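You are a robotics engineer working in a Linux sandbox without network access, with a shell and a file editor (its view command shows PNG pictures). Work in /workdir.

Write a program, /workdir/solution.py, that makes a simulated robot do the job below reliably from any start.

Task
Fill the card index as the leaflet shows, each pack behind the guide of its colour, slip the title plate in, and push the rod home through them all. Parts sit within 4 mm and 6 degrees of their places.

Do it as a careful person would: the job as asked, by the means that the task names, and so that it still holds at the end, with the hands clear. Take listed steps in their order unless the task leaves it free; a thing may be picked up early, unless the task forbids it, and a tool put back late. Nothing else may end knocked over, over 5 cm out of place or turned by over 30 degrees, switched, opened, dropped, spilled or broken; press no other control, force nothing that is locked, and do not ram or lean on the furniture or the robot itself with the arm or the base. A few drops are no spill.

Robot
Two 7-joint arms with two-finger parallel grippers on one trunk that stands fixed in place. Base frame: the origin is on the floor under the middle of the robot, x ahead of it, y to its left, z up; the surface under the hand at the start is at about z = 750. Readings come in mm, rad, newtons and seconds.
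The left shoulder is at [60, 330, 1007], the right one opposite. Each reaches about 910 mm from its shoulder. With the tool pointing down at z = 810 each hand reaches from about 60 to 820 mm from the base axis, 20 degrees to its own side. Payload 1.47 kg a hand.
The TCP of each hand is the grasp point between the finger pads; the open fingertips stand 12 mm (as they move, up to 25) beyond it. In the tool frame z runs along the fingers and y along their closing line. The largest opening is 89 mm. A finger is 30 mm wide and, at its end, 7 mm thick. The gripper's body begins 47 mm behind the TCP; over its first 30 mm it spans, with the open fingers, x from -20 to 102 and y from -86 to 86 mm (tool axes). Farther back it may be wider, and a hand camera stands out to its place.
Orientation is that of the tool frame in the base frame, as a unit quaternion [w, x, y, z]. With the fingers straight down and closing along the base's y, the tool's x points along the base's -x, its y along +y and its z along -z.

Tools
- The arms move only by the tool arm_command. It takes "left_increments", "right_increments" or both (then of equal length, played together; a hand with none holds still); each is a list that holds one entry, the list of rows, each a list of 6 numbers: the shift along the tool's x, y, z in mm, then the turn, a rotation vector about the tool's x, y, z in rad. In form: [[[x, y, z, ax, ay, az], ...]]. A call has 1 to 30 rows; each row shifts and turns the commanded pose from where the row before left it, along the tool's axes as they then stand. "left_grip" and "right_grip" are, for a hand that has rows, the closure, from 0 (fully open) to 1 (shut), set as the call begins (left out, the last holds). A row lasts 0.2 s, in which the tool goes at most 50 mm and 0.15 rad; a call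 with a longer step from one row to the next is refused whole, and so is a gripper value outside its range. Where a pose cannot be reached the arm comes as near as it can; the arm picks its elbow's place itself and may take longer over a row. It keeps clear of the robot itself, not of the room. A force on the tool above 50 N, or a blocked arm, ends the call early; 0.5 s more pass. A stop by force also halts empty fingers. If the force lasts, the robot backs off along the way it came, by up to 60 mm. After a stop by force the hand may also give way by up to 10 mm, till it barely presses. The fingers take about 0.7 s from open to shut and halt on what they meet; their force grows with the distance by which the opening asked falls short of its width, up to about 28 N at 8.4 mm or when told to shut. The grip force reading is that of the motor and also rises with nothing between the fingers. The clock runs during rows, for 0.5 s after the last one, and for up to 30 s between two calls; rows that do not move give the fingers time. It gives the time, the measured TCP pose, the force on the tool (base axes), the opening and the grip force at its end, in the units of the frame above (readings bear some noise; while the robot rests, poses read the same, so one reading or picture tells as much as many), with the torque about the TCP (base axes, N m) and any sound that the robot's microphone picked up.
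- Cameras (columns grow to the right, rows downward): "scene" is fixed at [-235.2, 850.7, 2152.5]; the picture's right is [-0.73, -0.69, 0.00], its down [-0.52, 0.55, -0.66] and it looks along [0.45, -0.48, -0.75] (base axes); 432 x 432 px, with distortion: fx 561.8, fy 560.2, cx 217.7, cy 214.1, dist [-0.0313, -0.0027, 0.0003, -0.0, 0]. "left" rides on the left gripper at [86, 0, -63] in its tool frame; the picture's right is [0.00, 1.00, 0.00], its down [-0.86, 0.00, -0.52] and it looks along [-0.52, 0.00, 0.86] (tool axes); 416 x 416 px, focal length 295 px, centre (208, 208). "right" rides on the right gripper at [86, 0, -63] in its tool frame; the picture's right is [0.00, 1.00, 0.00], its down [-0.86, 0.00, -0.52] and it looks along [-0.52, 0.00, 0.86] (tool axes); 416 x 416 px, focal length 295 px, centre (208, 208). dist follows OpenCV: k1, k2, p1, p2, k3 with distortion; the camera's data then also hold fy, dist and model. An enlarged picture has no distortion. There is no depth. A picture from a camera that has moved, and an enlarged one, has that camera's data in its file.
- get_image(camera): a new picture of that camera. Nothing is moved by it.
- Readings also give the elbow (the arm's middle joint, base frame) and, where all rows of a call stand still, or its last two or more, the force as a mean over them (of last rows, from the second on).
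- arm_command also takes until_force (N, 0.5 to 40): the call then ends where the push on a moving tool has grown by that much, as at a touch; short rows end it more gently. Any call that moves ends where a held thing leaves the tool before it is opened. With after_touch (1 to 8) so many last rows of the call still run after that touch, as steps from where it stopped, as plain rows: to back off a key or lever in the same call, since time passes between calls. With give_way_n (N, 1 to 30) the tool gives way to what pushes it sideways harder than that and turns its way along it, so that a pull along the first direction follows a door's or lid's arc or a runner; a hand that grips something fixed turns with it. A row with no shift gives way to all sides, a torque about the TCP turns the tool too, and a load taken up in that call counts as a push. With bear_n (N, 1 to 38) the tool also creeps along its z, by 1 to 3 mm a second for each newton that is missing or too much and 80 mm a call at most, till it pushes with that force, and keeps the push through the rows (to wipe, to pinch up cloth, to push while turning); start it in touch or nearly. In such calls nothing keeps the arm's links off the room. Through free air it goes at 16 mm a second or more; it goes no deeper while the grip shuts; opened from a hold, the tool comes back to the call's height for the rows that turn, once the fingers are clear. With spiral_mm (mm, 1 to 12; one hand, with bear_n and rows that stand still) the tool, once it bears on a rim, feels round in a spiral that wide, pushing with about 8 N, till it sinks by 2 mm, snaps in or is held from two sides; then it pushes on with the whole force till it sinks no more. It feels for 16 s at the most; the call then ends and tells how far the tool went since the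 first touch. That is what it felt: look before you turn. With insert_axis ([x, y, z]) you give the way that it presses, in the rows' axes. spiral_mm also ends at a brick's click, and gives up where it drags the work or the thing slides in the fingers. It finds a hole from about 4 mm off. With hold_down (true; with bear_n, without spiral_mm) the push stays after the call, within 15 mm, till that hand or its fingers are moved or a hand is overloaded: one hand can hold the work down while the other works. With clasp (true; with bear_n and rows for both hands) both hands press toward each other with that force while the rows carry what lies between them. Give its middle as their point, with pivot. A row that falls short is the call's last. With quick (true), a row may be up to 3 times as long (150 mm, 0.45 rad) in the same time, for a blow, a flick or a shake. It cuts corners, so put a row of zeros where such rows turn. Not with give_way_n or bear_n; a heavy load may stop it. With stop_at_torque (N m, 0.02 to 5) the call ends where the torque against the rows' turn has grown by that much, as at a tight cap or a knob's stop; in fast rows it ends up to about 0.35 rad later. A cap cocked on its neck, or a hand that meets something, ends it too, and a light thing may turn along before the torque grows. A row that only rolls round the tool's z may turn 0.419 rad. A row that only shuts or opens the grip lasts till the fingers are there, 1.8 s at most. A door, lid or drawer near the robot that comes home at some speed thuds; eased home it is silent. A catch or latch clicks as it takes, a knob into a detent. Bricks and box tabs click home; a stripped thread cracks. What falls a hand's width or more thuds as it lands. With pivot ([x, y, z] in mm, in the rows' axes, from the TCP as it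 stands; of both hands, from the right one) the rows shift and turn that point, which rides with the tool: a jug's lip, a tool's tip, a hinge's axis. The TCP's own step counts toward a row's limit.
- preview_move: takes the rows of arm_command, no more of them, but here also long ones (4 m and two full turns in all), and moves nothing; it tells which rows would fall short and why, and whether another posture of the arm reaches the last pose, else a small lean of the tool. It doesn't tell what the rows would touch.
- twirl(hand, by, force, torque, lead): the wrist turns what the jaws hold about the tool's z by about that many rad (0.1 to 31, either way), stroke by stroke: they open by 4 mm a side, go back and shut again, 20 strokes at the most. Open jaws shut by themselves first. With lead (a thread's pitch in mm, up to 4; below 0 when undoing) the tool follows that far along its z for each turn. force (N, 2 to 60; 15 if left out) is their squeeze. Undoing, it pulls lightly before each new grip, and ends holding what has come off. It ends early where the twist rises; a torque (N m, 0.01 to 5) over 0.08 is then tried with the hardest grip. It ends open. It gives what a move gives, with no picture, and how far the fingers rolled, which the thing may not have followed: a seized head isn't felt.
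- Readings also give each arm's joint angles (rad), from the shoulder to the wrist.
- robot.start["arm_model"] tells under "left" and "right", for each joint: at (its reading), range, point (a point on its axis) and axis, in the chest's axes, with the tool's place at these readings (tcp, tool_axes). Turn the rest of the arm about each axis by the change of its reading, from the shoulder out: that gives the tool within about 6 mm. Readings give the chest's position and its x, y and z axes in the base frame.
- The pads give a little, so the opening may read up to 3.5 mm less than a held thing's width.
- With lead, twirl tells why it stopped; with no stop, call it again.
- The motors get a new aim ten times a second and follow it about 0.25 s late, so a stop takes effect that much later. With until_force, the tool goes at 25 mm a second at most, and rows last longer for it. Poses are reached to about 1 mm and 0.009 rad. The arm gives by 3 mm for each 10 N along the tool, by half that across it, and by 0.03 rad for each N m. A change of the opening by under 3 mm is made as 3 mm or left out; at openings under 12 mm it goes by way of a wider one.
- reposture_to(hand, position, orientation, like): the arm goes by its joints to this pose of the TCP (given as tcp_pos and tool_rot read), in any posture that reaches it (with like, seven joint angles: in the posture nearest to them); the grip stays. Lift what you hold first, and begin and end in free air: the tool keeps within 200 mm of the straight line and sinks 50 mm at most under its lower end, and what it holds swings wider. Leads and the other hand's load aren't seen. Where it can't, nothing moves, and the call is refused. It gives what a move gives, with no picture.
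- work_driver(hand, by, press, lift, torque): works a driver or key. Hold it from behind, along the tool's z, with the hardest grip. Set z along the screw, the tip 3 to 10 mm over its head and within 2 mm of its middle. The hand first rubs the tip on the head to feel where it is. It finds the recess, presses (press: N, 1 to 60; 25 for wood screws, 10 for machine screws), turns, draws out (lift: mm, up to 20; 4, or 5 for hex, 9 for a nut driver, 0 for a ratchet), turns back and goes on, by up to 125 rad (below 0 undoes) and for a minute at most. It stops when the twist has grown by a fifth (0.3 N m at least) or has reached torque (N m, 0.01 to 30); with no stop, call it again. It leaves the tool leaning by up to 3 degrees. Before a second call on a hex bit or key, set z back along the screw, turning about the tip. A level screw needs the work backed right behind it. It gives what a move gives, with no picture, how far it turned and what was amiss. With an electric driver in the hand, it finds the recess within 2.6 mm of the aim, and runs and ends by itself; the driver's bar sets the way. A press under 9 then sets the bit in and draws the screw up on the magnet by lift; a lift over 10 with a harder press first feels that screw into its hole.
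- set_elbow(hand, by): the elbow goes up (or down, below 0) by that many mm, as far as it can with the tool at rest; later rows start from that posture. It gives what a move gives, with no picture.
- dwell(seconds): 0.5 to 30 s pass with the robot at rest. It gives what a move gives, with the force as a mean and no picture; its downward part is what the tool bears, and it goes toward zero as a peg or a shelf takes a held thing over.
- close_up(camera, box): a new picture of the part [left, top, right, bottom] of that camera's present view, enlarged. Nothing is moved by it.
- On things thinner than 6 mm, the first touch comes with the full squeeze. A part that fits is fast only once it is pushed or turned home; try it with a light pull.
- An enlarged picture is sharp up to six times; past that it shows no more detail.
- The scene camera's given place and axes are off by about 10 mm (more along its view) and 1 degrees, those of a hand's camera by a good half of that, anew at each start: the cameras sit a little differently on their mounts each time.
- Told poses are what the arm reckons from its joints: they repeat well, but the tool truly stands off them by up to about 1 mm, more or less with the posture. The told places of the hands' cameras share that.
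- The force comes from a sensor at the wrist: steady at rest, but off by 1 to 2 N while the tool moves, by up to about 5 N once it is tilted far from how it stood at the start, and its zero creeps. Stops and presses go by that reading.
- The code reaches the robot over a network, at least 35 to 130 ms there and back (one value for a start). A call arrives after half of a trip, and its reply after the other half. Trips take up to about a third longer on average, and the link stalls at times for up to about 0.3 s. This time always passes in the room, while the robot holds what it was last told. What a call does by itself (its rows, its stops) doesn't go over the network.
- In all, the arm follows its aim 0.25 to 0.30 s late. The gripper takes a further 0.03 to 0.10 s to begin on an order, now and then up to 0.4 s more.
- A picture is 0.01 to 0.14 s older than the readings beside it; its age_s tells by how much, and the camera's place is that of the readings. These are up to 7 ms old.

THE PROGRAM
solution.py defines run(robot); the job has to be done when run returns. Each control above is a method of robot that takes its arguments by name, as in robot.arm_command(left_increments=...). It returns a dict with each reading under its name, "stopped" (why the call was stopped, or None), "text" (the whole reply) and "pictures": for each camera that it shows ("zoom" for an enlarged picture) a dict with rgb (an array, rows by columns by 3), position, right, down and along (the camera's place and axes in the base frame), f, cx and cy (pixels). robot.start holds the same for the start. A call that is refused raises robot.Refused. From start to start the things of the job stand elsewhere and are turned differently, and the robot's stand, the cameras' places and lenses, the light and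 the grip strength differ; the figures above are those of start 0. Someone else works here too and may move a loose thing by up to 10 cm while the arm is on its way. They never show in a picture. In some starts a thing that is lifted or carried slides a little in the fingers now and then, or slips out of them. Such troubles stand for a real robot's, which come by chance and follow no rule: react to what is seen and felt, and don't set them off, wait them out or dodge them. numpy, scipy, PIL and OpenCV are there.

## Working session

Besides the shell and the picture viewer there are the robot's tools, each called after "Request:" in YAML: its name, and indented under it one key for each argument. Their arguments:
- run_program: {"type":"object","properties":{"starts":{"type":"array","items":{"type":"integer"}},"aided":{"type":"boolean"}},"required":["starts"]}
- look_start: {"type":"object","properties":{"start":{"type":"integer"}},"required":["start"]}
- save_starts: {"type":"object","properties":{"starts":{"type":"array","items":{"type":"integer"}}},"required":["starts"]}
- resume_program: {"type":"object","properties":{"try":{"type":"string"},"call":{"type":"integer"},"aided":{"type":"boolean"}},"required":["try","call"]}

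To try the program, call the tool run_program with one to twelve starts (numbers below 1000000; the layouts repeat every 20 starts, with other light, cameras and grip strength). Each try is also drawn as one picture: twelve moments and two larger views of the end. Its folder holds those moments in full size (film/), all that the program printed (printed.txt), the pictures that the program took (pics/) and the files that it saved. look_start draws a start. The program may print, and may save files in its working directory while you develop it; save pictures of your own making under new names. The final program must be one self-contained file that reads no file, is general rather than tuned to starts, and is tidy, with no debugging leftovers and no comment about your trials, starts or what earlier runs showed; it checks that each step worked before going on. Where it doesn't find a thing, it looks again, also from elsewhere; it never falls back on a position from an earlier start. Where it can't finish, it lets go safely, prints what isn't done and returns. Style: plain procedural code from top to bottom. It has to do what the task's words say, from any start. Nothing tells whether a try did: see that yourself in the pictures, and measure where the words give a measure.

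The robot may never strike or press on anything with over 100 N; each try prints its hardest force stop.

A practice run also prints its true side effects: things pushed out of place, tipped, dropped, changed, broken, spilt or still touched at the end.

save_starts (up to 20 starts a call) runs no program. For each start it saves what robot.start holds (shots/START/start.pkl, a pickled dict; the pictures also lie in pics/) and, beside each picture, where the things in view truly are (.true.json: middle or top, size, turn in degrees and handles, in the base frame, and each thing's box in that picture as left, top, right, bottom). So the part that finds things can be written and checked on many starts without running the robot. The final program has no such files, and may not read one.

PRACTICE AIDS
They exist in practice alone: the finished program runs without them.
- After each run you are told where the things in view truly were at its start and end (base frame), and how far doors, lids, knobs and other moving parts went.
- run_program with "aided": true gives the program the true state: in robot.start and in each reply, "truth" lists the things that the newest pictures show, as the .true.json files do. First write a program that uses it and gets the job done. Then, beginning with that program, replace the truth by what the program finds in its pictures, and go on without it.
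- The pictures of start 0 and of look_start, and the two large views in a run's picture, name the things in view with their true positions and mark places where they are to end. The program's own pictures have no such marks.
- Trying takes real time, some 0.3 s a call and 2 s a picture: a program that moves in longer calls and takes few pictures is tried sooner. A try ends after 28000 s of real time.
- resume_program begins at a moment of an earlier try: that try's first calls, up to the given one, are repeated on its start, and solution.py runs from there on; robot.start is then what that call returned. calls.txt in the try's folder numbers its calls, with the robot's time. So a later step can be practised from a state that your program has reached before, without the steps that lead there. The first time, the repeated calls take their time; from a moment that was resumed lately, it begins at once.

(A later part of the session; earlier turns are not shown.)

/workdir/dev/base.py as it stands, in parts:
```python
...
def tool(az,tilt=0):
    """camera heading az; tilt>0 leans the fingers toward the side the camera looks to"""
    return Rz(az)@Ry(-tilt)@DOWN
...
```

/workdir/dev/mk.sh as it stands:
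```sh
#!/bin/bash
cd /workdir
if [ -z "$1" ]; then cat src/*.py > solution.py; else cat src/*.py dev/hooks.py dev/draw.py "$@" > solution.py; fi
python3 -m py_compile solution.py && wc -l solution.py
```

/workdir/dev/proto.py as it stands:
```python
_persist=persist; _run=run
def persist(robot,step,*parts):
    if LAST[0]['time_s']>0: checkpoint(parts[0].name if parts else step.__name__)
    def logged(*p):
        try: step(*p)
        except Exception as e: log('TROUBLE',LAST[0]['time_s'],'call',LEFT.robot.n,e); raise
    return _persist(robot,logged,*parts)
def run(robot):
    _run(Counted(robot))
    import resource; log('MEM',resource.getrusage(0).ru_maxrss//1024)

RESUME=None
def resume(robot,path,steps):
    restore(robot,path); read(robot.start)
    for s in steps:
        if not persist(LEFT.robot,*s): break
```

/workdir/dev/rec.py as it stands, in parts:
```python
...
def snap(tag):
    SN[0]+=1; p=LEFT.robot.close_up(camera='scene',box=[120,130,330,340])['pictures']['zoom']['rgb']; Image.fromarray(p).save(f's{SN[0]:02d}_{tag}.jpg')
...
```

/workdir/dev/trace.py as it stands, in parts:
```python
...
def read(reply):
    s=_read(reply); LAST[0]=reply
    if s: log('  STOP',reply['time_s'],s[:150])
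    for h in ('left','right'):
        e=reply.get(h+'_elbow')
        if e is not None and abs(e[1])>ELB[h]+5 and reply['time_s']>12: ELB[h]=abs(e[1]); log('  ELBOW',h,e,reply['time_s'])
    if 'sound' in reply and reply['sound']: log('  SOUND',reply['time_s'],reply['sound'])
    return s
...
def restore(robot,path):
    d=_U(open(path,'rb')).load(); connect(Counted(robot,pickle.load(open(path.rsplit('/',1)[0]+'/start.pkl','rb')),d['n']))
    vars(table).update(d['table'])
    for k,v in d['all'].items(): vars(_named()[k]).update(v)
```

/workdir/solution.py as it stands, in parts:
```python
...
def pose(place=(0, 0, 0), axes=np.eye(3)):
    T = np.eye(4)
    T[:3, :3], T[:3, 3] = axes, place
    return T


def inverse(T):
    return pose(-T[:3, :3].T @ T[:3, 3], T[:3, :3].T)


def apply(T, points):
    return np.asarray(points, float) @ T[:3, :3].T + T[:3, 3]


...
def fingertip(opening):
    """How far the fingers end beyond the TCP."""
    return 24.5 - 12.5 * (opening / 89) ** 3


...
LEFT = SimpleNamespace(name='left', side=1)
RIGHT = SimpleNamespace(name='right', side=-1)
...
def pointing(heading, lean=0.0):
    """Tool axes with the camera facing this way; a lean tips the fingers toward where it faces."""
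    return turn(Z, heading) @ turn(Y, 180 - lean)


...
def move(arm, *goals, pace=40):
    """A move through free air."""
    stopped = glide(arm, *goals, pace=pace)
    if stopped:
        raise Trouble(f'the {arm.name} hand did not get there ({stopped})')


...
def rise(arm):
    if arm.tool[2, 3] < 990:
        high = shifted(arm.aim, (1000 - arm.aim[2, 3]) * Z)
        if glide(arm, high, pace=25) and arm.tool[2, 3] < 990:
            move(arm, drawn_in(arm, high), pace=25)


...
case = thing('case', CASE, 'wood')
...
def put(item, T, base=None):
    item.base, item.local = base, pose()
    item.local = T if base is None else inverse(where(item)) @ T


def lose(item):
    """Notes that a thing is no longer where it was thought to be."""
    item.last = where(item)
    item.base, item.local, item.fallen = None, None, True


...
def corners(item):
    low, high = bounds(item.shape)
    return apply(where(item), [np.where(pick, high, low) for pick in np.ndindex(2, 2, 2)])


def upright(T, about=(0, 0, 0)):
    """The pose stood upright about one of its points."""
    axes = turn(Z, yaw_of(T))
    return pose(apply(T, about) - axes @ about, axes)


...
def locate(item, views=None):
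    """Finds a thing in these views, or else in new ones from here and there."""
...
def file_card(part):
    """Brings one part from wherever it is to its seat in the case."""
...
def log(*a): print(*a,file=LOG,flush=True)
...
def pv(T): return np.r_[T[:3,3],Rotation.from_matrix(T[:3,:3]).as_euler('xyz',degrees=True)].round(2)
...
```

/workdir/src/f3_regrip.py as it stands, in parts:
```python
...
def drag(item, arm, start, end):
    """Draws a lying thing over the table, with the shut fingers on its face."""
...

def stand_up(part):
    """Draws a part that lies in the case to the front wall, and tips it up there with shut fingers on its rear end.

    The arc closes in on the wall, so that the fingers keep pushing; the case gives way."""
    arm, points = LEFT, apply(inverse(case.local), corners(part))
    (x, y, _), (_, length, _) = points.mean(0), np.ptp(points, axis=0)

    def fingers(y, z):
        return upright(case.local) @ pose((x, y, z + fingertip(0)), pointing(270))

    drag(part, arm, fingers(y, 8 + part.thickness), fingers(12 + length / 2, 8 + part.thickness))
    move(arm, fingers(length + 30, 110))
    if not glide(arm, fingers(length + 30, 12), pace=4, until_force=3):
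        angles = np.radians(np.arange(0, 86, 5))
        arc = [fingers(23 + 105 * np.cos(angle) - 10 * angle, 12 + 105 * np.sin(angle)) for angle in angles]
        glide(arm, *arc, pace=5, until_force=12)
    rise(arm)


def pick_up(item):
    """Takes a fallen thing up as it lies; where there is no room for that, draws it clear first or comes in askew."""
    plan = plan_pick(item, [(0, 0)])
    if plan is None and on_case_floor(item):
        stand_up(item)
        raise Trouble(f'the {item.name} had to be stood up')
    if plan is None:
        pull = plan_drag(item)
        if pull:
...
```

```bash
cd /workdir && cat src/b_shapes.py src/d_arms.py
```

```text
# ---------------------------------------------------------------- shapes

def block(x0, x1, y0, y1, z0, z1):
    return np.sort([[x0, y0, z0], [x1, y1, z1]], axis=0).astype(float)


def both_sides(x0, x1, y0, y1, z0, z1):
    return [block(x0, x1, y0, y1, z0, z1), block(-x0, -x1, y0, y1, z0, z1)]


def inside(blocks, points):
    points = points[:, None]
    return ((points > blocks[:, 0]) & (points < blocks[:, 1])).all(2).any(1)


def stroke(start, end, radius=0.0, step=3.0):
    """Rows of point, direction and radius along an edge; a radius makes it a round bar's outline."""
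    start, end = np.array(start, float), np.array(end, float)
    length = np.linalg.norm(end - start)
    count = max(1, round(length / step))
    points = start + np.outer((np.arange(count) + 0.5) / count, end - start)
    return np.c_[points, np.tile(np.r_[(end - start) / length, radius], (count, 1))]


def creases(blocks, axes=(0, 1, 2), step=3.0):
    """The edges of a solid that is made of blocks."""
    blocks, edges = np.array(blocks), []
    for corners in blocks:
        for a in axes:
            e, f, g = np.roll(np.eye(3), -a, axis=0)
            for i, j in np.ndindex(2, 2):
                foot = corners[i] * f + corners[j] * g
                edge = stroke(foot + corners[0] * e, foot + corners[1] * e, step=step)
                filled = sum(inside(blocks, edge[:, :3] + u * f + v * g) * 1
                             for u in (-0.1, 0.1) for v in (-0.1, 0.1))
                edges.append(edge[filled % 2 == 1])
    return np.vstack(edges)


def bar(y0, y1, radius, step=3.0):
    return np.vstack([stroke((0, y0, 0), (0, y1, 0), r, step) for r in (radius, -radius)])


def ring(y, radius, z=0.0):
    rim = [turn(Y, angle) @ (radius, y, 0) + z * Z for angle in range(0, 361, 18)]
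    return np.vstack([stroke(start, end) for start, end in zip(rim, rim[1:])])


def shape_of(blocks, *edges):
    return SimpleNamespace(blocks=np.array(blocks), edges=np.vstack(edges or [creases(blocks)]))


def bounds(shape):
    return np.array([shape.blocks[:, 0].min(0), shape.blocks[:, 1].max(0)])


def core(shape, count, skin=0.15):
    """Points scattered through the inside of a shape."""
    random, sizes = np.random.default_rng(0), shape.blocks[:, 1] - shape.blocks[:, 0]
    chosen = random.choice(len(sizes), count, p=sizes.prod(1) / sizes.prod(1).sum())
    return shape.blocks[chosen, 0] + random.uniform(skin, 1 - skin, (count, 3)) * sizes[chosen]


def slab(width, thickness, height):
    return block(-width / 2, width / 2, -thickness / 2, thickness / 2, 0, height)


def case_shape():
    walls = [block(-61.4, 61.4, 0, 12, 0, 87.8), block(-61.4, 61.4, 201.4, 213.4, 0, 59.8),
             block(-53.6, 53.6, 12, 201.4, 0, 8.3), *both_sides(53.6, 61.4, 12, 201.4, 0, 51.6)]
    ribs = [rib for y in np.r_[12.2 + 28 * np.arange(7), 21.4 + 28 * np.arange(6)]
            for rib in both_sides(48, 53.6, y, y + 6, 8.3, 46.5)]
    holder = [block(-34, 34, -5.8, 0, 45, 49), *both_sides(31, 34, -5.8, 0, 49, 76),
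              *both_sides(26, 31, -5.8, -3.4, 49, 74)]
    rib_edges = creases(ribs, axes=[2], step=6)
    return shape_of(walls + ribs + holder, creases(walls), creases(holder),
                    rib_edges[abs(rib_edges[:, 0]) < 50])


def guide_shape(tab):
    body = slab(105, 2.4, 77.5)
    return shape_of([body, block(tab - 14, tab + 14, -1.2, 1.2, 77.5, 94)])


def stand_shape(half_length, slots, slot_width):
    sides = [slot[1, 3] + side * slot_width / 2 for slot in slots for side in (-1, 1)]
    ends = np.reshape([-half_length, *sides, half_length], (-1, 2))
    return shape_of([block(-58, 58, -half_length, half_length, 0, 8), *[block(-58, 58, *y, 8, 26) for y in ends]])


def rod_shape():
    return shape_of([block(-1.7, 1.7, -95, 117.5, -1.7, 1.7), block(-6.3, 6.3, -117.2, -100, -6.3, 6.3)],
                    bar(-94, 113, 2.4), bar(-115.5, -102, 9, step=1.5), bar(-99, -95, 6, step=1.5),
                    ring(-115.5, 9), ring(-102, 9), ring(-117.5, 7))


def joined(*members):
    """One shape from several, each given with its pose in the whole."""
    blocks = [np.sort(apply(T, shape.blocks), axis=1) for shape, T in members]
    edges = [np.c_[apply(T, shape.edges[:, :3]), shape.edges[:, 3:6] @ T[:3, :3].T, shape.edges[:, 6]]
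             for shape, T in members]
    return shape_of(np.vstack(blocks), *edges)


def fingertip(opening):
    """How far the fingers end beyond the TCP."""
    return 24.5 - 12.5 * (opening / 89) ** 3


def hand_shape(opening, margin=0.0, whole=True):
    """Pads, fingers and their links; if whole, also the body, the camera and the wrist."""
    inner, tip = max(opening, 0) / 2, fingertip(opening) + margin
    fingers = [block(-half - margin, half + margin, side * inner, side * (inner + thick + margin), tip - a, tip - b)
               for half, thick, a, b in ((15, 7, 0, 7), (15, 14, 7, 45), (12, 30, 45, 58), (10, 50, 58, 90))
               for side in (1, -1)]
    body = [block(-35, 35, -54, 54, -170, -43), block(-56, 110, -18, 18, -125, -60),
            block(-55, 55, -55, 55, -280, -170)]
    return SimpleNamespace(blocks=np.array(fingers + body if whole else fingers))


def gap(shape, T, solids):
    """The least gap between a shape and the solids, each a pair of shape and pose; below 0 if they overlap."""
    gaps = []
    for other, S in solids:
        A, B = T[:3, :3].T, S[:3, :3].T
        axes = np.vstack([A, B, np.cross(A[:, None], B).reshape(9, 3) + 1e-9])
        axes /= np.linalg.norm(axes, axis=1, keepdims=True)
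        offsets = (apply(T, shape.blocks.mean(1))[:, None] - apply(S, other.blocks.mean(1))) @ axes.T
        own, others = np.ptp(shape.blocks, axis=1) @ abs(A @ axes.T), np.ptp(other.blocks, axis=1) @ abs(B @ axes.T)
        gaps.append((abs(offsets) - (own[:, None] + others) / 2).max(2).min())
    return min(gaps)


RACK_SLOTS = [pose((0, 36 * k - 90, 8)) for k in range(6)]
SORTER_SLOTS = [pose((0, 32 * k - 96, 8)) for k in range(7)]
CASE = case_shape()
RACK = stand_shape(110, RACK_SLOTS, 13.5)
SORTER = stand_shape(116, SORTER_SLOTS, 3.4)
PACK = shape_of([slab(105, 12, 74)])
STOP = shape_of([slab(105, 14, 70)])
PLATE = shape_of([slab(60, 2.4, 40)])
ROD = rod_shape()
CRADLE = shape_of([block(-15, 15, -90, 90, 0, 6),
                   *both_sides(3, 15, -86, -74, 6, 23), *both_sides(3, 15, 74, 86, 6, 23)])


# ---------------------------------------------------------------- the arms

STILL = [0.0] * 6
MOUNT = pose((86.1, 0, -63), turn(Y, -31.13) @ turn(Z, 90))
LEFT = SimpleNamespace(name='left', side=1)
RIGHT = SimpleNamespace(name='right', side=-1)


class Trouble(Exception):
    """A step that did not work."""


def connect(robot):
    chest = pose(robot.start['chest position'], np.array(robot.start['chest axes']).T)
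    for arm, other in ((LEFT, RIGHT), (RIGHT, LEFT)):
        model = robot.start['arm_model'][arm.name]
        axes = np.array(model['axis']) @ chest[:3, :3].T
        arm.robot, arm.other, arm.mount = robot, other, MOUNT
        arm.zero, arm.range = np.array(model['at']), np.array(model['range'])
        arm.points = apply(chest, model['point'])
        arm.axes = axes / np.linalg.norm(axes, axis=1, keepdims=True)
        arm.tool_at_zero = chest @ pose(model['tcp'], np.array(model['tool_axes']).T)
    read(robot.start)
    LEFT.aim, RIGHT.aim = LEFT.tool, RIGHT.tool


def read(reply):
    """Notes a reply's readings and tells why its call was stopped, if it was."""
    for arm in (LEFT, RIGHT):
        if arm.name + '_tcp_pos' in reply:
            axes = Rotation.from_quat(reply[arm.name + '_tool_rot'], scalar_first=True).as_matrix()
            arm.tool = pose(reply[arm.name + '_tcp_pos'], axes)
            arm.force = np.array(reply[arm.name + '_ft_force'], float)
            arm.opening = reply[arm.name + '_grip_width']
            arm.joints = np.array(reply[arm.name + '_joint angles'])
    return reply['stopped']


def pointing(heading, lean=0.0):
    """Tool axes with the camera facing this way; a lean tips the fingers toward where it faces."""
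    return turn(Z, heading) @ turn(Y, 180 - lean)


def linkage(arm, joints):
    """The tool's pose at these joint angles, and a point and the axis of each joint."""
    T, points, axes = np.eye(4), [], []
    turns = Rotation.from_rotvec(arm.axes * (joints - arm.zero)[:, None]).as_matrix()
    for point, axis, R in zip(arm.points, arm.axes, turns):
        points.append(apply(T, point))
        axes.append(T[:3, :3] @ axis)
        T = T @ pose(point - R @ point, R)
    return T @ arm.tool_at_zero, np.array(points), np.array(axes)


def solve_joints(arm, goal, twist):
    """Joint angles that reach the goal with this twist of the upper arm, and the elbow's place."""
    joints, free = np.array([0.5, 0, twist, 1.5, 0, 1.3, 0]), [0, 1, 3, 4, 5, 6]
    for _ in range(50):
        T, points, axes = linkage(arm, joints)
        miss = np.r_[(goal - T)[:3, 3] / 300, Rotation.from_matrix(goal[:3, :3] @ T[:3, :3].T).as_rotvec()]
        if abs(miss).max() < 1e-3:
            return joints, points[3]
        gains = np.c_[np.cross(axes, T[:3, 3] - points) / 300, axes][free].T
        step = gains.T @ np.linalg.solve(gains @ gains.T + 1e-3 * np.eye(6), miss)
        joints[free] += step * min(1, 0.4 / abs(step).max())
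        joints[6] = np.radians(wrap(np.degrees(joints[6])))
        joints[:6] = np.clip(joints[:6], arm.range[:6, 0] + 0.05, arm.range[:6, 1] - 0.05)
    return None, None


def posture(arm, goal):
    """Joint angles for the goal that keep the elbow tucked in and the wrist off its stop, or None."""
    for twist in (0, 0.3, 0.6):
        joints, elbow = solve_joints(arm, goal, twist)
        if joints is None:
            return None
        if arm.side * (elbow[1] - arm.points[0, 1]) < 70 and abs(joints[6]) < arm.range[6, 1] - 0.15:
            return joints
    return None


def in_reach(arm, *goals):
    return all(posture(arm, goal) is not None for goal in goals)


def can_follow(arm, goals):
    """Whether the arm can go through these poses without a change of posture."""
    before = None
    for goal in goals:
        joints = posture(arm, goal)
        if joints is None or (before is not None and abs(joints - before).max() > 1.5):
            return False
        before = joints
    return True


def drawn_in(arm, goal, outward=X):
    """The goal, or if it is at the end of the arm's reach, a place a little short of it."""
    for back in range(0, 100, 20):
        if in_reach(arm, shifted(goal, (15 - back) * outward)):
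            break
    return shifted(goal, -back * outward)


def rows_between(start, goal, pace):
    """Rows for a straight move, at `pace` mm a row with turns to match."""
    rotation = between(start, goal)[3:]
    shift = (goal - start)[:3, 3]
    count = int(max(np.linalg.norm(shift) / pace, np.linalg.norm(rotation) / min(0.14, pace / 200))) + 1
    axes = start[:3, :3] @ Rotation.from_rotvec(np.outer(np.arange(count), rotation / count)).as_matrix()
    return [np.r_[R.T @ shift / count, rotation / count].tolist() for R in axes]


def play(arm, rows, **options):
    for first in range(0, len(rows), 30):
        stopped = read(arm.robot.arm_command(**{arm.name + '_increments': [rows[first:first + 30]]}, **options))
        if stopped:
            arm.aim = arm.tool
            return stopped
    return None


def glide(arm, *goals, pace=40, **options):
    """Moves straight through the goals; tells why it stopped short, if it did.

    Rows add to the commanded pose, `arm.aim`, which the measured one only roughly follows."""
    rows = [row for start, goal in zip((arm.aim, *goals), goals) for row in rows_between(start, goal, pace)]
    stopped = play(arm, rows + [STILL], **options)
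    precise = not stopped and apart(arm.aim, goals[-1])[0] < 60 and apart(arm.tool, goals[-1])[0] < 1.5
    arm.aim = nudged(goals[-1], 0.3 * between(goals[-1], arm.tool)) if precise else arm.tool
    return stopped or ('out of reach' if apart(arm.tool, goals[-1])[0] > 6 else None)


def move(arm, *goals, pace=40):
    """A move through free air."""
    stopped = glide(arm, *goals, pace=pace)
    if stopped:
        raise Trouble(f'the {arm.name} hand did not get there ({stopped})')


def settle(arm, goal, tip=(0, 0, 0)):
    """Comes down to the goal, and again if the tool's point `tip` is off: the joints ignore tiny steps."""
    move(arm, goal, pace=15)
    for _ in range(3):
        if np.linalg.norm((apply(arm.tool, tip) - apply(goal, tip))[:2]) < 0.55:
            return
        move(arm, shifted(goal, 6 * Z), goal, pace=4)


def reposture(arm, goal, joints):
    """Goes by the joints to the goal, in a posture like the one given; tells whether there was a way."""
    quaternion = Rotation.from_matrix(goal[:3, :3]).as_quat(scalar_first=True)
    try:
        stopped = read(arm.robot.reposture_to(hand=arm.name, position=goal[:3, 3].tolist(),
                                              orientation=quaternion.tolist(), like=joints.tolist()))
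    except arm.robot.Refused:
        return False
    arm.aim = arm.tool
    if stopped:
        raise Trouble(f'the {arm.name} arm was stopped ({stopped})')
    return True


def swing(arm, goal):
    """A wide move to a place high over the table: in stages if the hand holds something or there is no direct way."""
    rise(arm)
    joints = posture(arm, goal)
    if joints is None:
        raise Trouble(f'out of the {arm.name} arm\'s reach')
    if riders(arm) or not reposture(arm, goal, joints):
        lowest = min(arm.tool[2, 3], goal[2, 3])
        for stage in np.linspace(arm.joints, joints, int(abs(joints - arm.joints).max()) + 2)[1:-1]:
            T = linkage(arm, stage)[0]
            reposture(arm, shifted(T, max(lowest - T[2, 3], 0) * Z), stage)
        if not reposture(arm, goal, joints):
            raise Trouble(f'the {arm.name} arm finds no way')


def rise(arm):
    if arm.tool[2, 3] < 990:
        high = shifted(arm.aim, (1000 - arm.aim[2, 3]) * Z)
        if glide(arm, high, pace=25) and arm.tool[2, 3] < 990:
            move(arm, drawn_in(arm, high), pace=25)


def set_jaws(arm, opening):
    play(arm, [STILL] * 2, **{arm.name + '_grip': float(np.clip(1 - (opening + 1) / 90, 0, 1)) if opening else 1.0})


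def look(arm, at=None):
    """A picture from this hand: the whole view, or enlarged to just hold the points `at`."""
    read(arm.robot.dwell(seconds=0.5))
    eye = arm.tool @ arm.mount
    lens = arm.robot.start['pictures'][arm.name]
    size = len(lens['rgb'])
    side = size
    if at is not None:
        local = apply(inverse(eye), at)
        pixels = np.clip(lens['f'] * local[:, :2] / np.maximum(local[:, 2:], 1) + (lens['cx'], lens['cy']), 0, size)
        side = np.clip(np.ptp(pixels, axis=0).max() + 30, size / 4, size)
    if side > 0.9 * size:
        picture = arm.robot.get_image(camera=arm.name)['pictures'][arm.name]
    else:
        corner = np.clip((pixels.min(0) + pixels.max(0) - side) / 2, 0, size - side)
        box = np.r_[corner, corner + side].round().tolist()
        picture = arm.robot.close_up(camera=arm.name, box=box)['pictures']['zoom']
    view = view_of(picture, eye)
    view.arm, view.tool = arm, arm.tool
    view.hands = [(hand_shape(hand.opening, 2.5, whole=hand is not arm), hand.tool) for hand in (LEFT, RIGHT)]
    return view
```

```bash
cd /workdir && cat src/f1_survey.py src/g_case.py src/j_run.py
```

```text
# ---------------------------------------------------------------- looking over the table

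def rest(arm):
    """Takes a hand high over its own side of the table, well away from the case."""
    across = 0 if where(case) is None else arm.side * apply(where(case), (0, 107, 0))[1]
    place = (450, arm.side * np.clip(across + 330, 290, 460), 1100)
    if riders(arm):
        rise(arm)
        move(arm, pose(place, arm.aim[:3, :3]))
    else:
        swing(arm, pose(place, pointing(180, -10)))


def aimed(arm, target, axes, distance):
    """The tool pose from which this hand's camera looks at the target."""
    return pose(target - apply(pose(axes=axes) @ arm.mount, distance * Z), axes)


def overview(ahead=490):
    """Pictures of the whole table from the hands that are free."""
    views = []
    for arm in sorted((RIGHT, LEFT), key=lambda arm: arm.tool[0, 3], reverse=True):
        rest(arm)
    for arm in (RIGHT, LEFT):
        if not riders(arm):
            for y in (370, 110):
                glide(arm, pose((ahead, y * arm.side, 1180), pointing(180, -35)))
                views.append(look(arm))
            rest(arm)
    return views


def best_match(item, views, slack):
    """The likeliest pose on the table for a thing with all that it carries, and its merit (0 if unlikely)."""
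    shape = loaded(item)
    middle = pose(bounds(item.shape).mean(0))
    half_turn = middle @ pose(axes=turn(Z, 180)) @ inverse(middle)
    mark = plate if plate.base is item else rod if rod.base is item else item
    guesses = sweep(views, shape, item.paint, scenery(item, *riders(item)))
    options = []
    for guess in guesses + [T @ half_turn for T in guesses[:3]]:
        if (item is rack or item is stop) and abs(yaw_of(guess)) > 90:
            guess = guess @ half_turn
        T, share = fit(views, shape, guess, slack)
        tint = painted(views, mark.shape, T if mark is item else T @ mark.local, mark.paint) if mark.paint else 1
        options.append((T, share * np.sqrt(tint) * (share > 0.42 and tint > 0.12)))
    return max(options, key=lambda option: option[1])


def locate(item, views=None):
    """Finds a thing in these views, or else in new ones from here and there."""
    for ahead in (490, 400, 560):
        views = views or overview(ahead)
        if LEFT.mount is MOUNT:
            options = [best_match(item, [view for view in views if view.arm is arm], spread(5, 5, 5, 0.6, 0.6, 2))
                       for arm in (LEFT, RIGHT)]
        else:
            options = [best_match(item, views, spread(4, 4, 1, 0.2, 0.2, 2))]
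        T, merit = max(options, key=lambda option: option[1])
        if merit > 0:
            put(item, pose((*T[:2, 3], TABLE), turn(Z, yaw_of(T))))
            return views
        views = None
    raise Trouble(f'the {item.name} is nowhere to be seen')


def circle(arm, target, distance, at=None):
    """Views of a place from all round, keeping off the robot's trunk and the sides of the room."""
    views, target = [], np.r_[np.clip(target[:2], (400, -330), (750, 330)), TABLE + 40]
    rest(arm.other)
    for heading in 180 - 30 * arm.side + np.array([-105, -35, 35, 105]):
        goals = [aimed(arm, target, turn(Y, -tilt) @ pointing(heading), distance) for tilt in (20, 32, 44)]
        goals = [goal for goal in goals if in_reach(arm, goal)]
        if goals:
            swing(arm, goals[0])
            views.append(look(arm, at))
    return views


def calibrate(arm):
    """Finds how the camera really sits on the hand, from views of the case."""
    middle = pose((0, 107, 40))
    tools, sightings = [], []
    for view in circle(arm, (case.local @ middle)[:3, 3], 310):
        T, share = fit([view], CASE, case.local, spread(7, 7, 7, 1, 1, 2))
        if share > 0.55:
            tools.append(view.tool)
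            sightings.append(inverse(view.eye) @ T @ middle)
    if len(tools) < 3:
        raise Trouble(f'the {arm.name} camera could not be checked against the case')

    def misfit(x):
        T = nudged(case.local, (x[6], x[7], 0, 0, 0, x[8])) @ middle
        return np.ravel([between(T, tool @ nudged(MOUNT, x[:6]) @ seen) / spread(0.3, 0.3, 0.4, 0.2, 0.2, 0.1)
                         for tool, seen in zip(tools, sightings)])

    x = least_squares(misfit, np.zeros(9), loss='soft_l1', x_scale='jac').x
    arm.mount = nudged(MOUNT, x[:6])
    case.local = nudged(case.local, (x[6], x[7], 0, 0, 0, x[8]))


def sort_out(parts, views):
    """Tells by their colours which part stands in which slot of a stand."""
    slots = [(part.local, where(part), scenery(part)) for part in parts]
    match = np.array([[painted(views, part.shape, T, part.paint, others) for _, T, others in slots] for part in parts])
    rows, columns = linear_sum_assignment(np.log(match + 0.01), maximize=True)
    if match[rows, columns].min() < 0.08:
        raise Trouble('the colours cannot be told apart')
    for part, column in zip(parts, columns):
        part.local = slots[column][0]


def table_edge(views):
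    """How far ahead the table begins: the plainest line that runs across before the stands."""
    lines = gaussian_filter1d(ground_plan(views, TABLE).real[:, abs(GRID[0, :, 1]) < 400].mean(1), 1.5)
    ahead = GRID[:, 0, 0]
    return ahead[np.argmax(lines * (ahead < min(rack.local[0, 3], sorter.local[0, 3]) - 70))]


def survey():
    """Finds everything on the table and checks both cameras."""
    views = locate(case)
    for arm in (RIGHT, LEFT):
        if arm.mount is MOUNT:
            calibrate(arm)
    for view in views:
        view.eye = view.tool @ view.arm.mount
    for item in (rack, sorter, cradle, stop):
        views = locate(item, views)
    sort_out(packs, views)
    sort_out(guides, views)
    table.edge = table_edge(views)


def track(view):
    """Measures the case anew; if it is gone, finds it and has the step begun again."""
    T, share = fit([view], CASE, upright(case.local), spread(3, 3, 1, 0.15, 0.15, 1.2), scenery(case))
    if share < 0.48:
        locate(case)
        raise Trouble('the case was not where it had stood')
    case.local = T


def look_on(arm, points):
    """A picture from the hand that only watches, brought in line with the working hand's by the case."""
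    view = look(arm, points)
    T, share = fit([view], CASE, case.local, spread(2.5, 2.5, 1.5, 0.3, 0.3, 0.5), scenery(case))
    if share < 0.45:
        locate(case)
        raise Trouble('the case was not where it had stood')
    view.eye = case.local @ inverse(T) @ view.eye
    return view


# ---------------------------------------------------------------- turning the case to face the robot

CASE_MIDDLE = np.array([0, 104, 0])


def outline(item):
    """Points along the edge of a thing's footprint."""
    a, b, d, c = corners(item)[::2, :2]
    return np.vstack([np.linspace(p, q, 24) for p, q in ((a, b), (b, c), (c, d), (d, a))])


def clearance(places, points, half_width, y0, y1):
    """For each (x, y, yaw) of the case: the gap between the points and a rectangle in its frame."""
    offsets = (points @ (1, 1j) - (places[:, :2] @ (1, 1j))[:, None]) * np.exp(-1j * np.radians(places[:, 2:]))
    dx, dy = abs(offsets.real) - half_width, abs(offsets.imag - (y0 + y1) / 2) - (y1 - y0) / 2
    return (np.hypot(np.maximum(dx, 0), np.maximum(dy, 0)) + np.minimum(np.maximum(dx, dy), 0)).min(1)


def work_place():
    """A pose for the case between the stands, in reach of both hands, with room in front for the rod."""
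    stands = np.vstack([outline(rack), outline(sorter)])
    everything = np.vstack([stands, outline(stop), outline(rod), outline(cradle)])
    wanted = max(table.edge + 90, 380)
    places = np.array(list(product(np.arange(max(table.edge + 10, 380), wanted + 31, 10),
                                   np.arange(-160, 161, 8), np.arange(-110, -69, 5))), float)
    room = np.minimum(clearance(places, everything, 62, -6, 214), clearance(places, stands, 25, -260, 0))
    merit = np.minimum(room, 45) - abs(places - (wanted, 0, -90)) @ (0.2, 0.05, 0.3)
    for arm, rearmost in ((LEFT, 170j), (RIGHT, 37 + 162j)):
        hand = places[:, :2] @ (1, 1j) + np.exp(1j * np.radians(places[:, 2])) * rearmost
        merit -= 2 * np.maximum(abs(hand - arm.points[0, :2] @ (1, 1j)) - 670, 0)
    if room[merit.argmax()] < 8:
        raise Trouble('there is no room to turn the case')
    x, y, yaw = places[merit.argmax()]
    return pose((x, y, TABLE), turn(Z, yaw))


def case_route(start, goal, pivot, angle, step=30):
    """Poses of the case on the table's level: to the pivot, round its middle there, and on to the goal."""
    a, b = apply(start, CASE_MIDDLE), apply(goal, CASE_MIDDLE)
    turning = [(pivot, part) for part in np.linspace(0, angle, int(abs(angle) / step) + 2)]
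    stages = [(a, 0), ((a + pivot) / 2, 0), *turning, ((pivot + b) / 2, angle), (b, angle)]
    return [pose(place, turn(Z, yaw_of(start) + part)) @ pose(-CASE_MIDDLE) for place, part in stages]


def turning_places(start, goal, angle):
    """Where and how high to turn the case: low down where there is most room, or else over the other things."""
    everything = np.vstack([outline(item) for item in (rack, sorter, stop, rod, cradle)])
    middle, options = apply(goal, CASE_MIDDLE), []
    for x, y in product(range(140, 231, 15), range(-80, 81, 16)):
        pivot = np.array([table.edge + x, middle[1] + y, TABLE])
        places = np.array([(*T[:2, 3], yaw_of(T)) for T in case_route(start, goal, pivot, angle, 10)])
        room = clearance(places, everything, 62, -6, 214).min()
        options.append((min(room, 40) - np.linalg.norm(pivot - middle) / 20, room, pivot))
    _, room, pivot = max(options, key=lambda option: option[0])
    return [(pivot, 35 if room > 20 else CARRY), (middle, CARRY)]


def plan_turn(goal):
    """The arm, its hold on a side wall, the way round, the pivot and the height that turn the case most easily."""
    start, options = upright(case.local), []
    short = wrap(yaw_of(goal) - yaw_of(start))
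    for angle in (short, short - 360 * np.sign(short)):
        for (pivot, height), arm, wall, heading, lean in product(turning_places(start, goal, angle), (LEFT, RIGHT),
                                                                 (54.5, -54.5), (90, 270), (0, -15)):
            grip = pose((wall, 103.6, 54), pointing(heading, lean))
            x, y, _ = (start @ grip)[:3, 3]
            room = min(gap(hand_shape(36), T @ grip, scenery(case)) for T in (start, goal))
            effort = np.hypot(x - 60, y - 330 * arm.side) + x + 2 * abs(angle) + 5 * abs(lean) + 3 * height
            options.append((effort - 20 * min(room, 20), arm, grip, angle, pivot, height))
    for _, arm, grip, angle, pivot, height in sorted(options, key=lambda option: option[0]):
        route = case_route(start, goal, pivot, angle)
        if can_follow(arm, [shifted(T @ grip, height * Z) for T in route] + [goal @ grip]):
            return arm, grip, [shifted(T, height * Z) for T in route[1:]]
    raise Trouble('the case is out of reach')


def turn_case():
    """Sets the empty case down with its front toward the robot."""
    if case.base is not None:
        let_go(case.base)
        locate(case)
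    goal = work_place()
    arm, grip, route = plan_turn(goal)
    rest(arm.other)
    swing(arm, drawn_in(arm, shifted(case.local @ grip, 200 * Z)))
    set_jaws(arm, 36)
    for height in (130, 55):
        move(arm, drawn_in(arm, shifted(upright(case.local) @ grip, height * Z)))
        track(look(arm))
    start = upright(case.local)
    grasp(arm, case, start @ grip, grip, 32, 13.6)
    lifted = shifted(start, (route[0][2, 3] - TABLE) * Z)
    move(arm, *[T @ grip for T in (lifted, *route, shifted(goal, 35 * Z))], pace=20)
    glide(arm, goal @ grip, pace=4, until_force=9)
    set_jaws(arm, 36)
    put(case, goal)
    rise(arm)
    track(look(arm))
    rest(arm)


# ---------------------------------------------------------------- the job

def persist(robot, step, *parts):
    """Does a step, and begins it again after trouble unless that keeps coming back; tells whether it was done."""
    troubles = []
    while len(troubles) < 24 and all(troubles.count(trouble) < 8 for trouble in troubles):
        for part in parts:
            part.tries = len(troubles)
        try:
            step(*parts)
            return True
        except (Trouble, robot.Refused) as trouble:
            print(f'Trouble: {trouble}')
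            troubles.append(str(trouble))
    return False


def clear_away():
    for arm in (RIGHT, LEFT):
        let_go(arm)
    for arm in (LEFT, RIGHT):
        rest(arm)


def run(robot):
    connect(robot)
    steps = [('finding the parts', survey), ('turning the case', turn_case),
             *[(part.name, file_card, part) for part in CARDS], ('rod', thread_rod, rod)]
    while steps and persist(robot, *steps[0][1:]):
        steps.pop(0)
    persist(robot, clear_away)
    print('Not done: ' + ', '.join(step[0] for step in steps) if steps else 'The card index is filled.')
```

```bash
cd /workdir && cat src/h_cards.py src/i_rod.py
```

```text
# ---------------------------------------------------------------- filing the cards

def watch_pose(arm, part):
    """Where the free hand's camera, between the arms, sees the part face on and leaves the other hand room."""
    target = apply(case.local, (0, 40, 70))
    distance = 345 + max(60 - part.seat[1, 3], 0) + 15 * (part.tries % 3)
    return aimed(arm, target, pointing(np.degrees(np.arctan2(target[1], 280)), 23), distance)


def stand_by(arm):
    goal = pose((case.local[0, 3] - 150, 100 * arm.side, 1080), pointing(10 * arm.side, 15))
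    distance, angle = apart(arm.tool, goal)
    if distance > 5:
        (move if distance < 250 and angle < 45 else swing)(arm, goal)
    if arm.opening < 80:
        set_jaws(arm, 89)


def look_again(item):
    """For a thing that is not where it stood: finds its stand anew, and if that has not moved, takes it as fallen."""
    before = where(item)
    if item.base is not None:
        locate(item.base)
    if apart(before, where(item))[0] < 6:
        lose(item)
    raise Trouble(f'the {item.name} was not where it had been')


def fetch(part):
    """Takes a standing part by its faces."""
    T, pinch = where(part), apply(part.grips[0], FINGERTIP * Z)
    arm = LEFT if T[1, 3] > case.local[1, 3] else RIGHT
    grip = next((grip for grip in part.grips if in_reach(arm, shifted(T @ grip, (10, 0, 50)))), None)
    if grip is None:
        raise Trouble(f'the {part.name} is out of reach')
    swing(arm, drawn_in(arm, shifted(T @ grip, 140 * Z)))
    stand_by(arm.other)
    set_jaws(arm, part.thickness + 14)
    for height in (80, 24):
        move(arm, drawn_in(arm, shifted(upright(T, pinch) @ grip, height * Z), T[:3, 0]))
        view = look(arm)
        T, share = fit([view], part.shape, T, spread(3.5, 2, 0.5, 0.5, 0.3, 1), scenery(part))
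        if share < 0.42 or painted([view], part.shape, T, part.paint, scenery(part)) < 0.05:
            look_again(part)
    grasp(arm, part, upright(T, pinch) @ grip, grip, 14, part.thickness)


def inspect(part, slack):
    """Measures the case and the held part with both cameras; between the pads it can only shift in its own plane."""
    arm = part.base
    own = look(arm)
    track(own)
    other = look_on(arm.other, np.vstack([corners(case), corners(part)]))
    T, share = fit([own, other], part.shape, where(part), slack, scenery(part))
    if share < 0.42:
        raise Trouble(f'the {part.name} is not seen in the fingers')
    put(part, nudged(where(part), between(where(part), T) * (1, 0, 1, 0, 1, 0)), arm)


def over_seat(part, height, x=0.0, y=0.0, roll=0.0):
    """The tool pose that holds the part over its place, with its foot at this height in the case."""
    T = pose((x, part.seat[1, 3] + part.bias + y, height), turn(Y, roll))
    return upright(case.local) @ T @ inverse(part.local)


def slide_in(part, side, y):
    """Puts one bottom corner between the walls, leans it on its wall and lets the other one follow."""
    arm, rim = part.base, part.rim
    roll = side * np.degrees(3 / bounds(part.shape)[1, 0])
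    shy = -2.5 if part is plate or part is stop else 0.0
    high = max(rim + 14, 94 if part is plate else 0)
    if glide(arm, over_seat(part, high, -side, shy, roll), pace=5, until_force=5):
        return False
    inspect(part, spread(1.5, 0.7, 1.5, 0.3, 1, 0.3))
    settle(arm, over_seat(part, high - 3, -1.3 * side, y + shy, roll), part.local[:3, 3])
    release = release_height(part, inverse(part.local))
    path = [over_seat(part, rim + 5, -1.3 * side, y + shy, roll), over_seat(part, rim - 0.5, -1.3 * side, y, roll),
            over_seat(part, rim - 0.5, side, y, roll), over_seat(part, rim - 6, side, y, roll / 2),
            over_seat(part, max(rim - 14, release))]
    return not (glide(arm, *path, pace=2, until_force=5) or glide(arm, over_seat(part, release), pace=4, until_force=7))


def insert(part):
    """Carries the held part to its slot, lowers it in as far as the fingers can go and lets it settle."""
    arm = part.base
    for side, y in ((1, 0), (-1, 0), (1, 0.9), (-1, -0.9), (1, -1.6), (-1, 1.6)):
        stand_by(arm.other)
        move(arm, shifted(arm.aim, 25 * Z), pace=8)
        lifted = shifted(arm.aim, max(TABLE + CARRY - corners(part)[:, 2].min(), 0) * Z)
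        move(arm, drawn_in(arm, lifted, where(part)[:3, 0]), over_seat(part, CARRY), pace=28)
        move(arm.other, watch_pose(arm.other, part))
        inspect(part, spread(4, 1, 4, 0.5, 3, 0.5) * (1 + part.fallen))
        move(arm, over_seat(part, 108), pace=10)
        if slide_in(part, side, y):
            part.drop = release_height(part, inverse(part.local)) - part.seat[2, 3]
            set_jaws(arm, part.thickness + 9)
            part.base, part.local = case, part.seat
            return
        if arm.opening < 1:
            raise Trouble(f'the {part.name} slipped from the fingers')
    raise Trouble(f'the {part.name} does not go into its slot')


def standing_proud(part, watcher):
    """How far the part stands above its seat: at most by the drop that was left when the fingers opened."""
    view = look_on(watcher, np.vstack([corners(case), corners(part)]))
    slack = spread(1, 0.3, 1 + part.drop / 3, 0.3, 2, 0.2)
    T, share = fit([view], part.shape, case.local @ part.seat, slack, scenery(part))
    if share < 0.35:
        lose(part)
        raise Trouble(f'the {part.name} is not seen in its slot')
    return apply(inverse(case.local @ part.seat) @ T, bounds(part.shape) * (1, 0, 0))[:, 2].max()


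def press_down(arm, part):
    top = upright(case.local) @ part.seat @ pose((0, -3 if part is plate else 0, 11)) @ part.grips[0]
    set_jaws(arm, 0)
    move(arm, shifted(top, 50 * Z))
    glide(arm, top, pace=4, until_force=8)


def regain(part):
    """Takes up a fallen part and passes it on till it is held fit for filing."""
    if not in_hand(part):
        pick_up(part)
    for _ in range(3):
        if fileable(part, inverse(part.local), part.base):
            carry(part.base, aloft(part.base, over_seat(part, CARRY)))
            return
        hand_over(part)
    raise Trouble(f'no good grip is found on the {part.name}')


def seated(part):
    offsets = apply(inverse(case.local @ part.seat) @ where(part), bounds(part.shape)) - bounds(part.shape)
    return (abs(offsets) < (3, 3.5, 3)).all()


def file_card(part):
    """Brings one part from wherever it is to its seat in the case."""
    check_hold(part)
    if where(part) is None:
        seek(part)
        if seated(part):
            part.base, part.local = case, part.seat
            return
    if part.base is not case:
        if part.fallen:
            regain(part)
        elif not in_hand(part):
            fetch(part)
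        insert(part)
    arm = part.arm
    for _ in range(3):
        move(arm, shifted(arm.aim, 30 * Z), pace=15)
        rise(arm)
        if standing_proud(part, arm.other) < 3:
            stand_by(arm.other)
            move(arm, pose((450, 280 * arm.side, 1100), arm.aim[:3, :3]))
            return
        press_down(arm, part)
    lose(part)
    raise Trouble(f'the {part.name} does not sink to its seat')


# ---------------------------------------------------------------- the rod

HOLE = 20.0
ROD_TIP = 117.5
ROD_HOME = 212.5
ROD_GRIP = -44.0


def rod_at(depth, height=0.0):
    """The rod's pose in line with the holes, its tip this far into the case."""
    return upright(case.local) @ pose((0, depth - ROD_TIP, HOLE + height))


def fetch_rod(arm):
    T = where(rod)
    for tilt in (0, 10, 20, 30):
        grip = rod_grip(ROD_GRIP, -tilt, 7)
        if in_reach(arm, shifted(T @ grip, 25 * X), shifted(T @ grip, (10, 0, 190))):
            break
    rest(arm.other)
    swing(arm, drawn_in(arm, shifted(T @ grip, 190 * Z)))
    set_jaws(arm, 17)
    for height in (170, 55):
        move(arm, drawn_in(arm, shifted(upright(T) @ grip, height * Z)))
        T, share = fit([look(arm)], ROD, T, spread(3, 3, 0.5, 0.2, 0.01, 1))
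        if share < 0.42:
            look_again(rod)
    grasp(arm, rod, upright(T) @ grip, grip, 18, ROD_WIDTH)


def side_view(arm, lean):
    target = apply(case.local, (0, -15, HOLE))
    glide(arm, aimed(arm, target, pointing(yaw_of(case.local), lean), 340))
    return look_on(arm, apply(case.local, [(0, -200, HOLE), (60, 130, 0), (-60, 130, 90)]))


def bring_rod(arm):
    """Turns the held rod, knob toward the robot, and brings its tip before the front hole."""
    down = rod.local[2, :3]
    rod.local = rod.local @ pose(axes=turn(Y, np.degrees(np.arctan2(-down[0], -down[2]))))
    move(arm, shifted(arm.aim, 20 * Z), pace=8)
    move(arm, shifted(arm.aim, max(TABLE + CARRY + 15 - corners(rod)[:, 2].min() - 6, 0) * Z), pace=25)
    first, pivot = yaw_of(where(rod)), (max(440, table.edge + 150), -230, TABLE + CARRY + 15)
    short = wrap(yaw_of(case.local) - first)
    for angle in (short, short - 360 * np.sign(short)):
        turning = [pose(pivot, turn(Z, first + part)) @ pose(-ROD_GRIP * Y)
                   for part in np.linspace(0, angle, 6) if abs(angle) > 45]
        route = [T @ inverse(rod.local) for T in (*turning, rod_at(-25, 115), rod_at(-25, 40))]
        if can_follow(arm, [drawn_in(arm, arm.aim), *route]):
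            break
    else:
        carry(arm, aloft(arm, route[-1]))
        route = route[-2:]
    move(arm, *route, pace=28)
    if glide(arm, rod_at(-16) @ inverse(rod.local), pace=5, until_force=5):
        raise Trouble('the rod met something before the case')


def enter_rod(arm):
    """Lines the rod up by views from the side and from above, and feeds it in as far as the fingers can go."""
    away = pose((450, case.local[1, 3] + 300, 1080), pointing(-90))
    swing(arm.other, away)
    for attempt in range(5):
        views = [side_view(arm.other, lean) for lean in (-10, 24)]
        move(arm.other, away)
        T, share = fit(views, ROD, where(rod), spread(1.5, 3, 3, 2, 0.01, 0.5), scenery(rod))
        if share < 0.45:
            raise Trouble('the rod is not seen in the fingers')
        put(rod, T, arm)
        move(arm, rod_at(-14) @ inverse(rod.local), rod_at(-8) @ inverse(rod.local), pace=5)
        if attempt > 0:
            if not glide(arm, rod_at(128) @ inverse(rod.local), pace=3, until_force=3):
                break
            move(arm, rod_at(-12) @ inverse(rod.local), pace=4)
    else:
        raise Trouble('the rod does not go through the holes')
    set_jaws(arm, 20)
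    put(rod, rod_at(128), case)
    move(arm, shifted(arm.aim, 40 * Z), pace=20)


def pusher(depth, height=0.0):
    """The tool pose whose shut fingers touch the knob of a rod that is in by this depth."""
    return rod_at(depth, height) @ pose((0, -ROD_TIP - 15, FINGERTIP - 11), pointing(90))


def push_rod(arm):
    """Pushes on the knob till the collar is seen to bear on the case."""
    set_jaws(arm, 0)
    for beyond in (1.5, 2.5, 4):
        behind = rod.local[1, 3] + ROD_TIP - 12
        move(arm, pusher(behind, 40))
        if glide(arm, pusher(behind), pace=5, until_force=5):
            raise Trouble('the fingers met something behind the rod')
        glide(arm, pusher(ROD_HOME + beyond), pace=3, until_force=1 + beyond)
        reached = apply(inverse(case.local) @ arm.tool, -15 * X)[1] + 2 * ROD_TIP
        move(arm, pusher(reached - 15), pusher(reached - 90, 40), pace=20)
        put(rod, rod_at(min(reached, ROD_HOME)), case)
        away = arm.other.aim
        view = side_view(arm.other, 30)
        move(arm.other, away)
        T, share = fit([view], ROD, where(rod), spread(1, 3, 1, 0.2, 0.01, 0.2), scenery(rod))
        if share > 0.45:
            put(rod, T, case)
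            if rod.local[1, 3] + ROD_TIP > ROD_HOME - 1.2:
                return
    raise Trouble('the rod does not go home')


def thread_rod(rod):
    arm = RIGHT
    check_hold(rod)
    if where(rod) is None:
        seek(rod)
    if rod.base is not case:
        if rod.base is cradle:
            fetch_rod(arm)
        elif not in_hand(rod):
            pick_up(rod)
        bring_rod(arm)
        enter_rod(arm)
    push_rod(arm)
```

```bash
cd /workdir && python - <<'E'
import re
p='src/f3_regrip.py'; s=open(p).read()
a=s.index('def stand_up(part):'); b=s.index('def pick_up(item):')
new='''def stand_up(part):
    """Tips a part that lies in the case up against the front wall, with the shut fingers on its rear end.

    Their arc closes in on the wall, so that they keep pushing; the case gives way and is found anew."""
    arm, (x, y, _) = LEFT, apply(inverse(case.local), corners(part)).mean(0)

    def fingers(y, z):
        return upright(case.local) @ pose((x, y, z + fingertip(0)), pointing(270))

    drag(part, arm, fingers(y, 8 + part.thickness), fingers(min(y, 95), 8 + part.thickness))
    move(arm, fingers(178, 110))
    arc = [fingers(20 + 105 * np.cos(angle), 13 + 105 * np.sin(angle)) for angle in np.radians(range(0, 91, 5))]
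    if not (glide(arm, fingers(178, 13), pace=4, until_force=3) or glide(arm, *arc[:12], pace=5, until_force=12)):
        glide(arm, *arc[12:], pace=3, bear_n=3)
    rise(arm)
    locate(case)


'''
open(p,'w').write(s[:a]+new+s[b:])
E
cat > /tmp/x.py <<'E'
_su=stand_up
def stand_up(part):
    global glide
    g=glide
    def glide(arm,*a,**k):
        r=g(arm,*a,**k)
        if arm.tool[2,3]<950 and k.get('pace',40)<6: snap('g'); log('  SU',k,r,pv(inverse(case.local)@arm.tool),arm.force)
        return r
    try: _su(part)
    finally: glide=g
    snap('stood'); log('after stand_up case',pv(case.local))
def run(robot):
    restore(robot,'/workdir/runs/047_start519/cp65.pkl'); read(robot.start)
    for k,b in ((stop,-.4),(plate,.4),*[(g,-1.2) for g in guides]): k.bias=b
    LEFT.aim,RIGHT.aim=LEFT.tool,RIGHT.tool
    put(stop,case.local@pose((0,150,100))); lose(stop)
    n=[0]
    def step(p):
        n[0]+=1
        if n[0]<5: file_card(p)
    persist(LEFT.robot,step,stop)
E
dev/mk.sh dev/trace.py dev/proto.py dev/rec.py /tmp/x.py; wc -l solution.py
```

```text
1922 solution.py
1922 solution.py
```

Request:
resume_program:
  try: "046_start519"
  call: 168

```text
start 519: the program ran to its end; ended at 783 s after 268 calls; force stops 0; side effects: none; picture: runs/051_start519/film.png
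truly, at the start (base frame, mm): index case middle [514.0, -52.0, 794.0], turned -97.0 degrees; index pack middle [476.0, 246.0, 795.0], turned -4.0 degrees; tab guide middle [536.0, -408.0, 805.0], turned 8.0 degrees; index pack middle [468.0, 139.0, 795.0], turned -4.0 degrees; tab guide middle [523.0, -313.0, 805.0], turned 8.0 degrees; index pack middle [482.0, 318.0, 795.0], turned -4.0 degrees; tab guide middle [541.0, -440.0, 805.0], turned 8.0 degrees; index pack middle [471.0, 175.0, 795.0], turned -4.0 degrees; tab guide middle [518.0, -282.0, 805.0], turned 8.0 degrees; index pack middle [479.0, 282.0, 795.0], turned -4.0 degrees; tab guide middle [532.0, -377.0, 805.0], turned 8.0 degrees; index pack middle [474.0, 210.0, 795.0], turned -4.0 degrees; tab guide middle [527.0, -345.0, 805.0], turned 8.0 degrees; back stop middle [644.0, 267.0, 785.0], turned -13.0 degrees; title plate middle [514.0, -250.0, 778.0], turned 8.0 degrees; brass rod middle [692.0, -388.0, 770.0], turned -10.0 degrees
truly, at the end (base frame, mm): index case middle [492.0, -1.0, 794.0], turned -90.0 degrees; index pack middle [476.0, 246.0, 795.0], turned -4.0 degrees; tab guide middle [536.0, -408.0, 805.0], turned 8.0 degrees; index pack middle [468.0, 139.0, 795.0], turned -4.0 degrees; tab guide middle [523.0, -313.0, 805.0], turned 8.0 degrees; index pack middle [482.0, 318.0, 795.0], turned -4.0 degrees; tab guide middle [541.0, -440.0, 805.0], turned 8.0 degrees; index pack middle [471.0, 175.0, 795.0], turned -4.0 degrees; tab guide middle [518.0, -282.0, 805.0], turned 8.0 degrees; index pack middle [479.0, 282.0, 795.0], turned -4.0 degrees; tab guide middle [532.0, -377.0, 805.0], turned 8.0 degrees; index pack middle [474.0, 210.0, 795.0], turned -4.0 degrees;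 tab guide middle [527.0, -345.0, 805.0], turned 8.0 degrees; back stop middle [454.0, -5.0, 765.0], turned 0.0 degrees; title plate middle [514.0, -250.0, 778.0], turned 8.0 degrees; brass rod middle [692.0, -388.0, 770.0], turned -10.0 degrees
Trouble: the back stop had to be stood up
Trouble: the back stop had to be stood up
Trouble: the back stop had to be stood up
Trouble: the back stop had to be stood up
```

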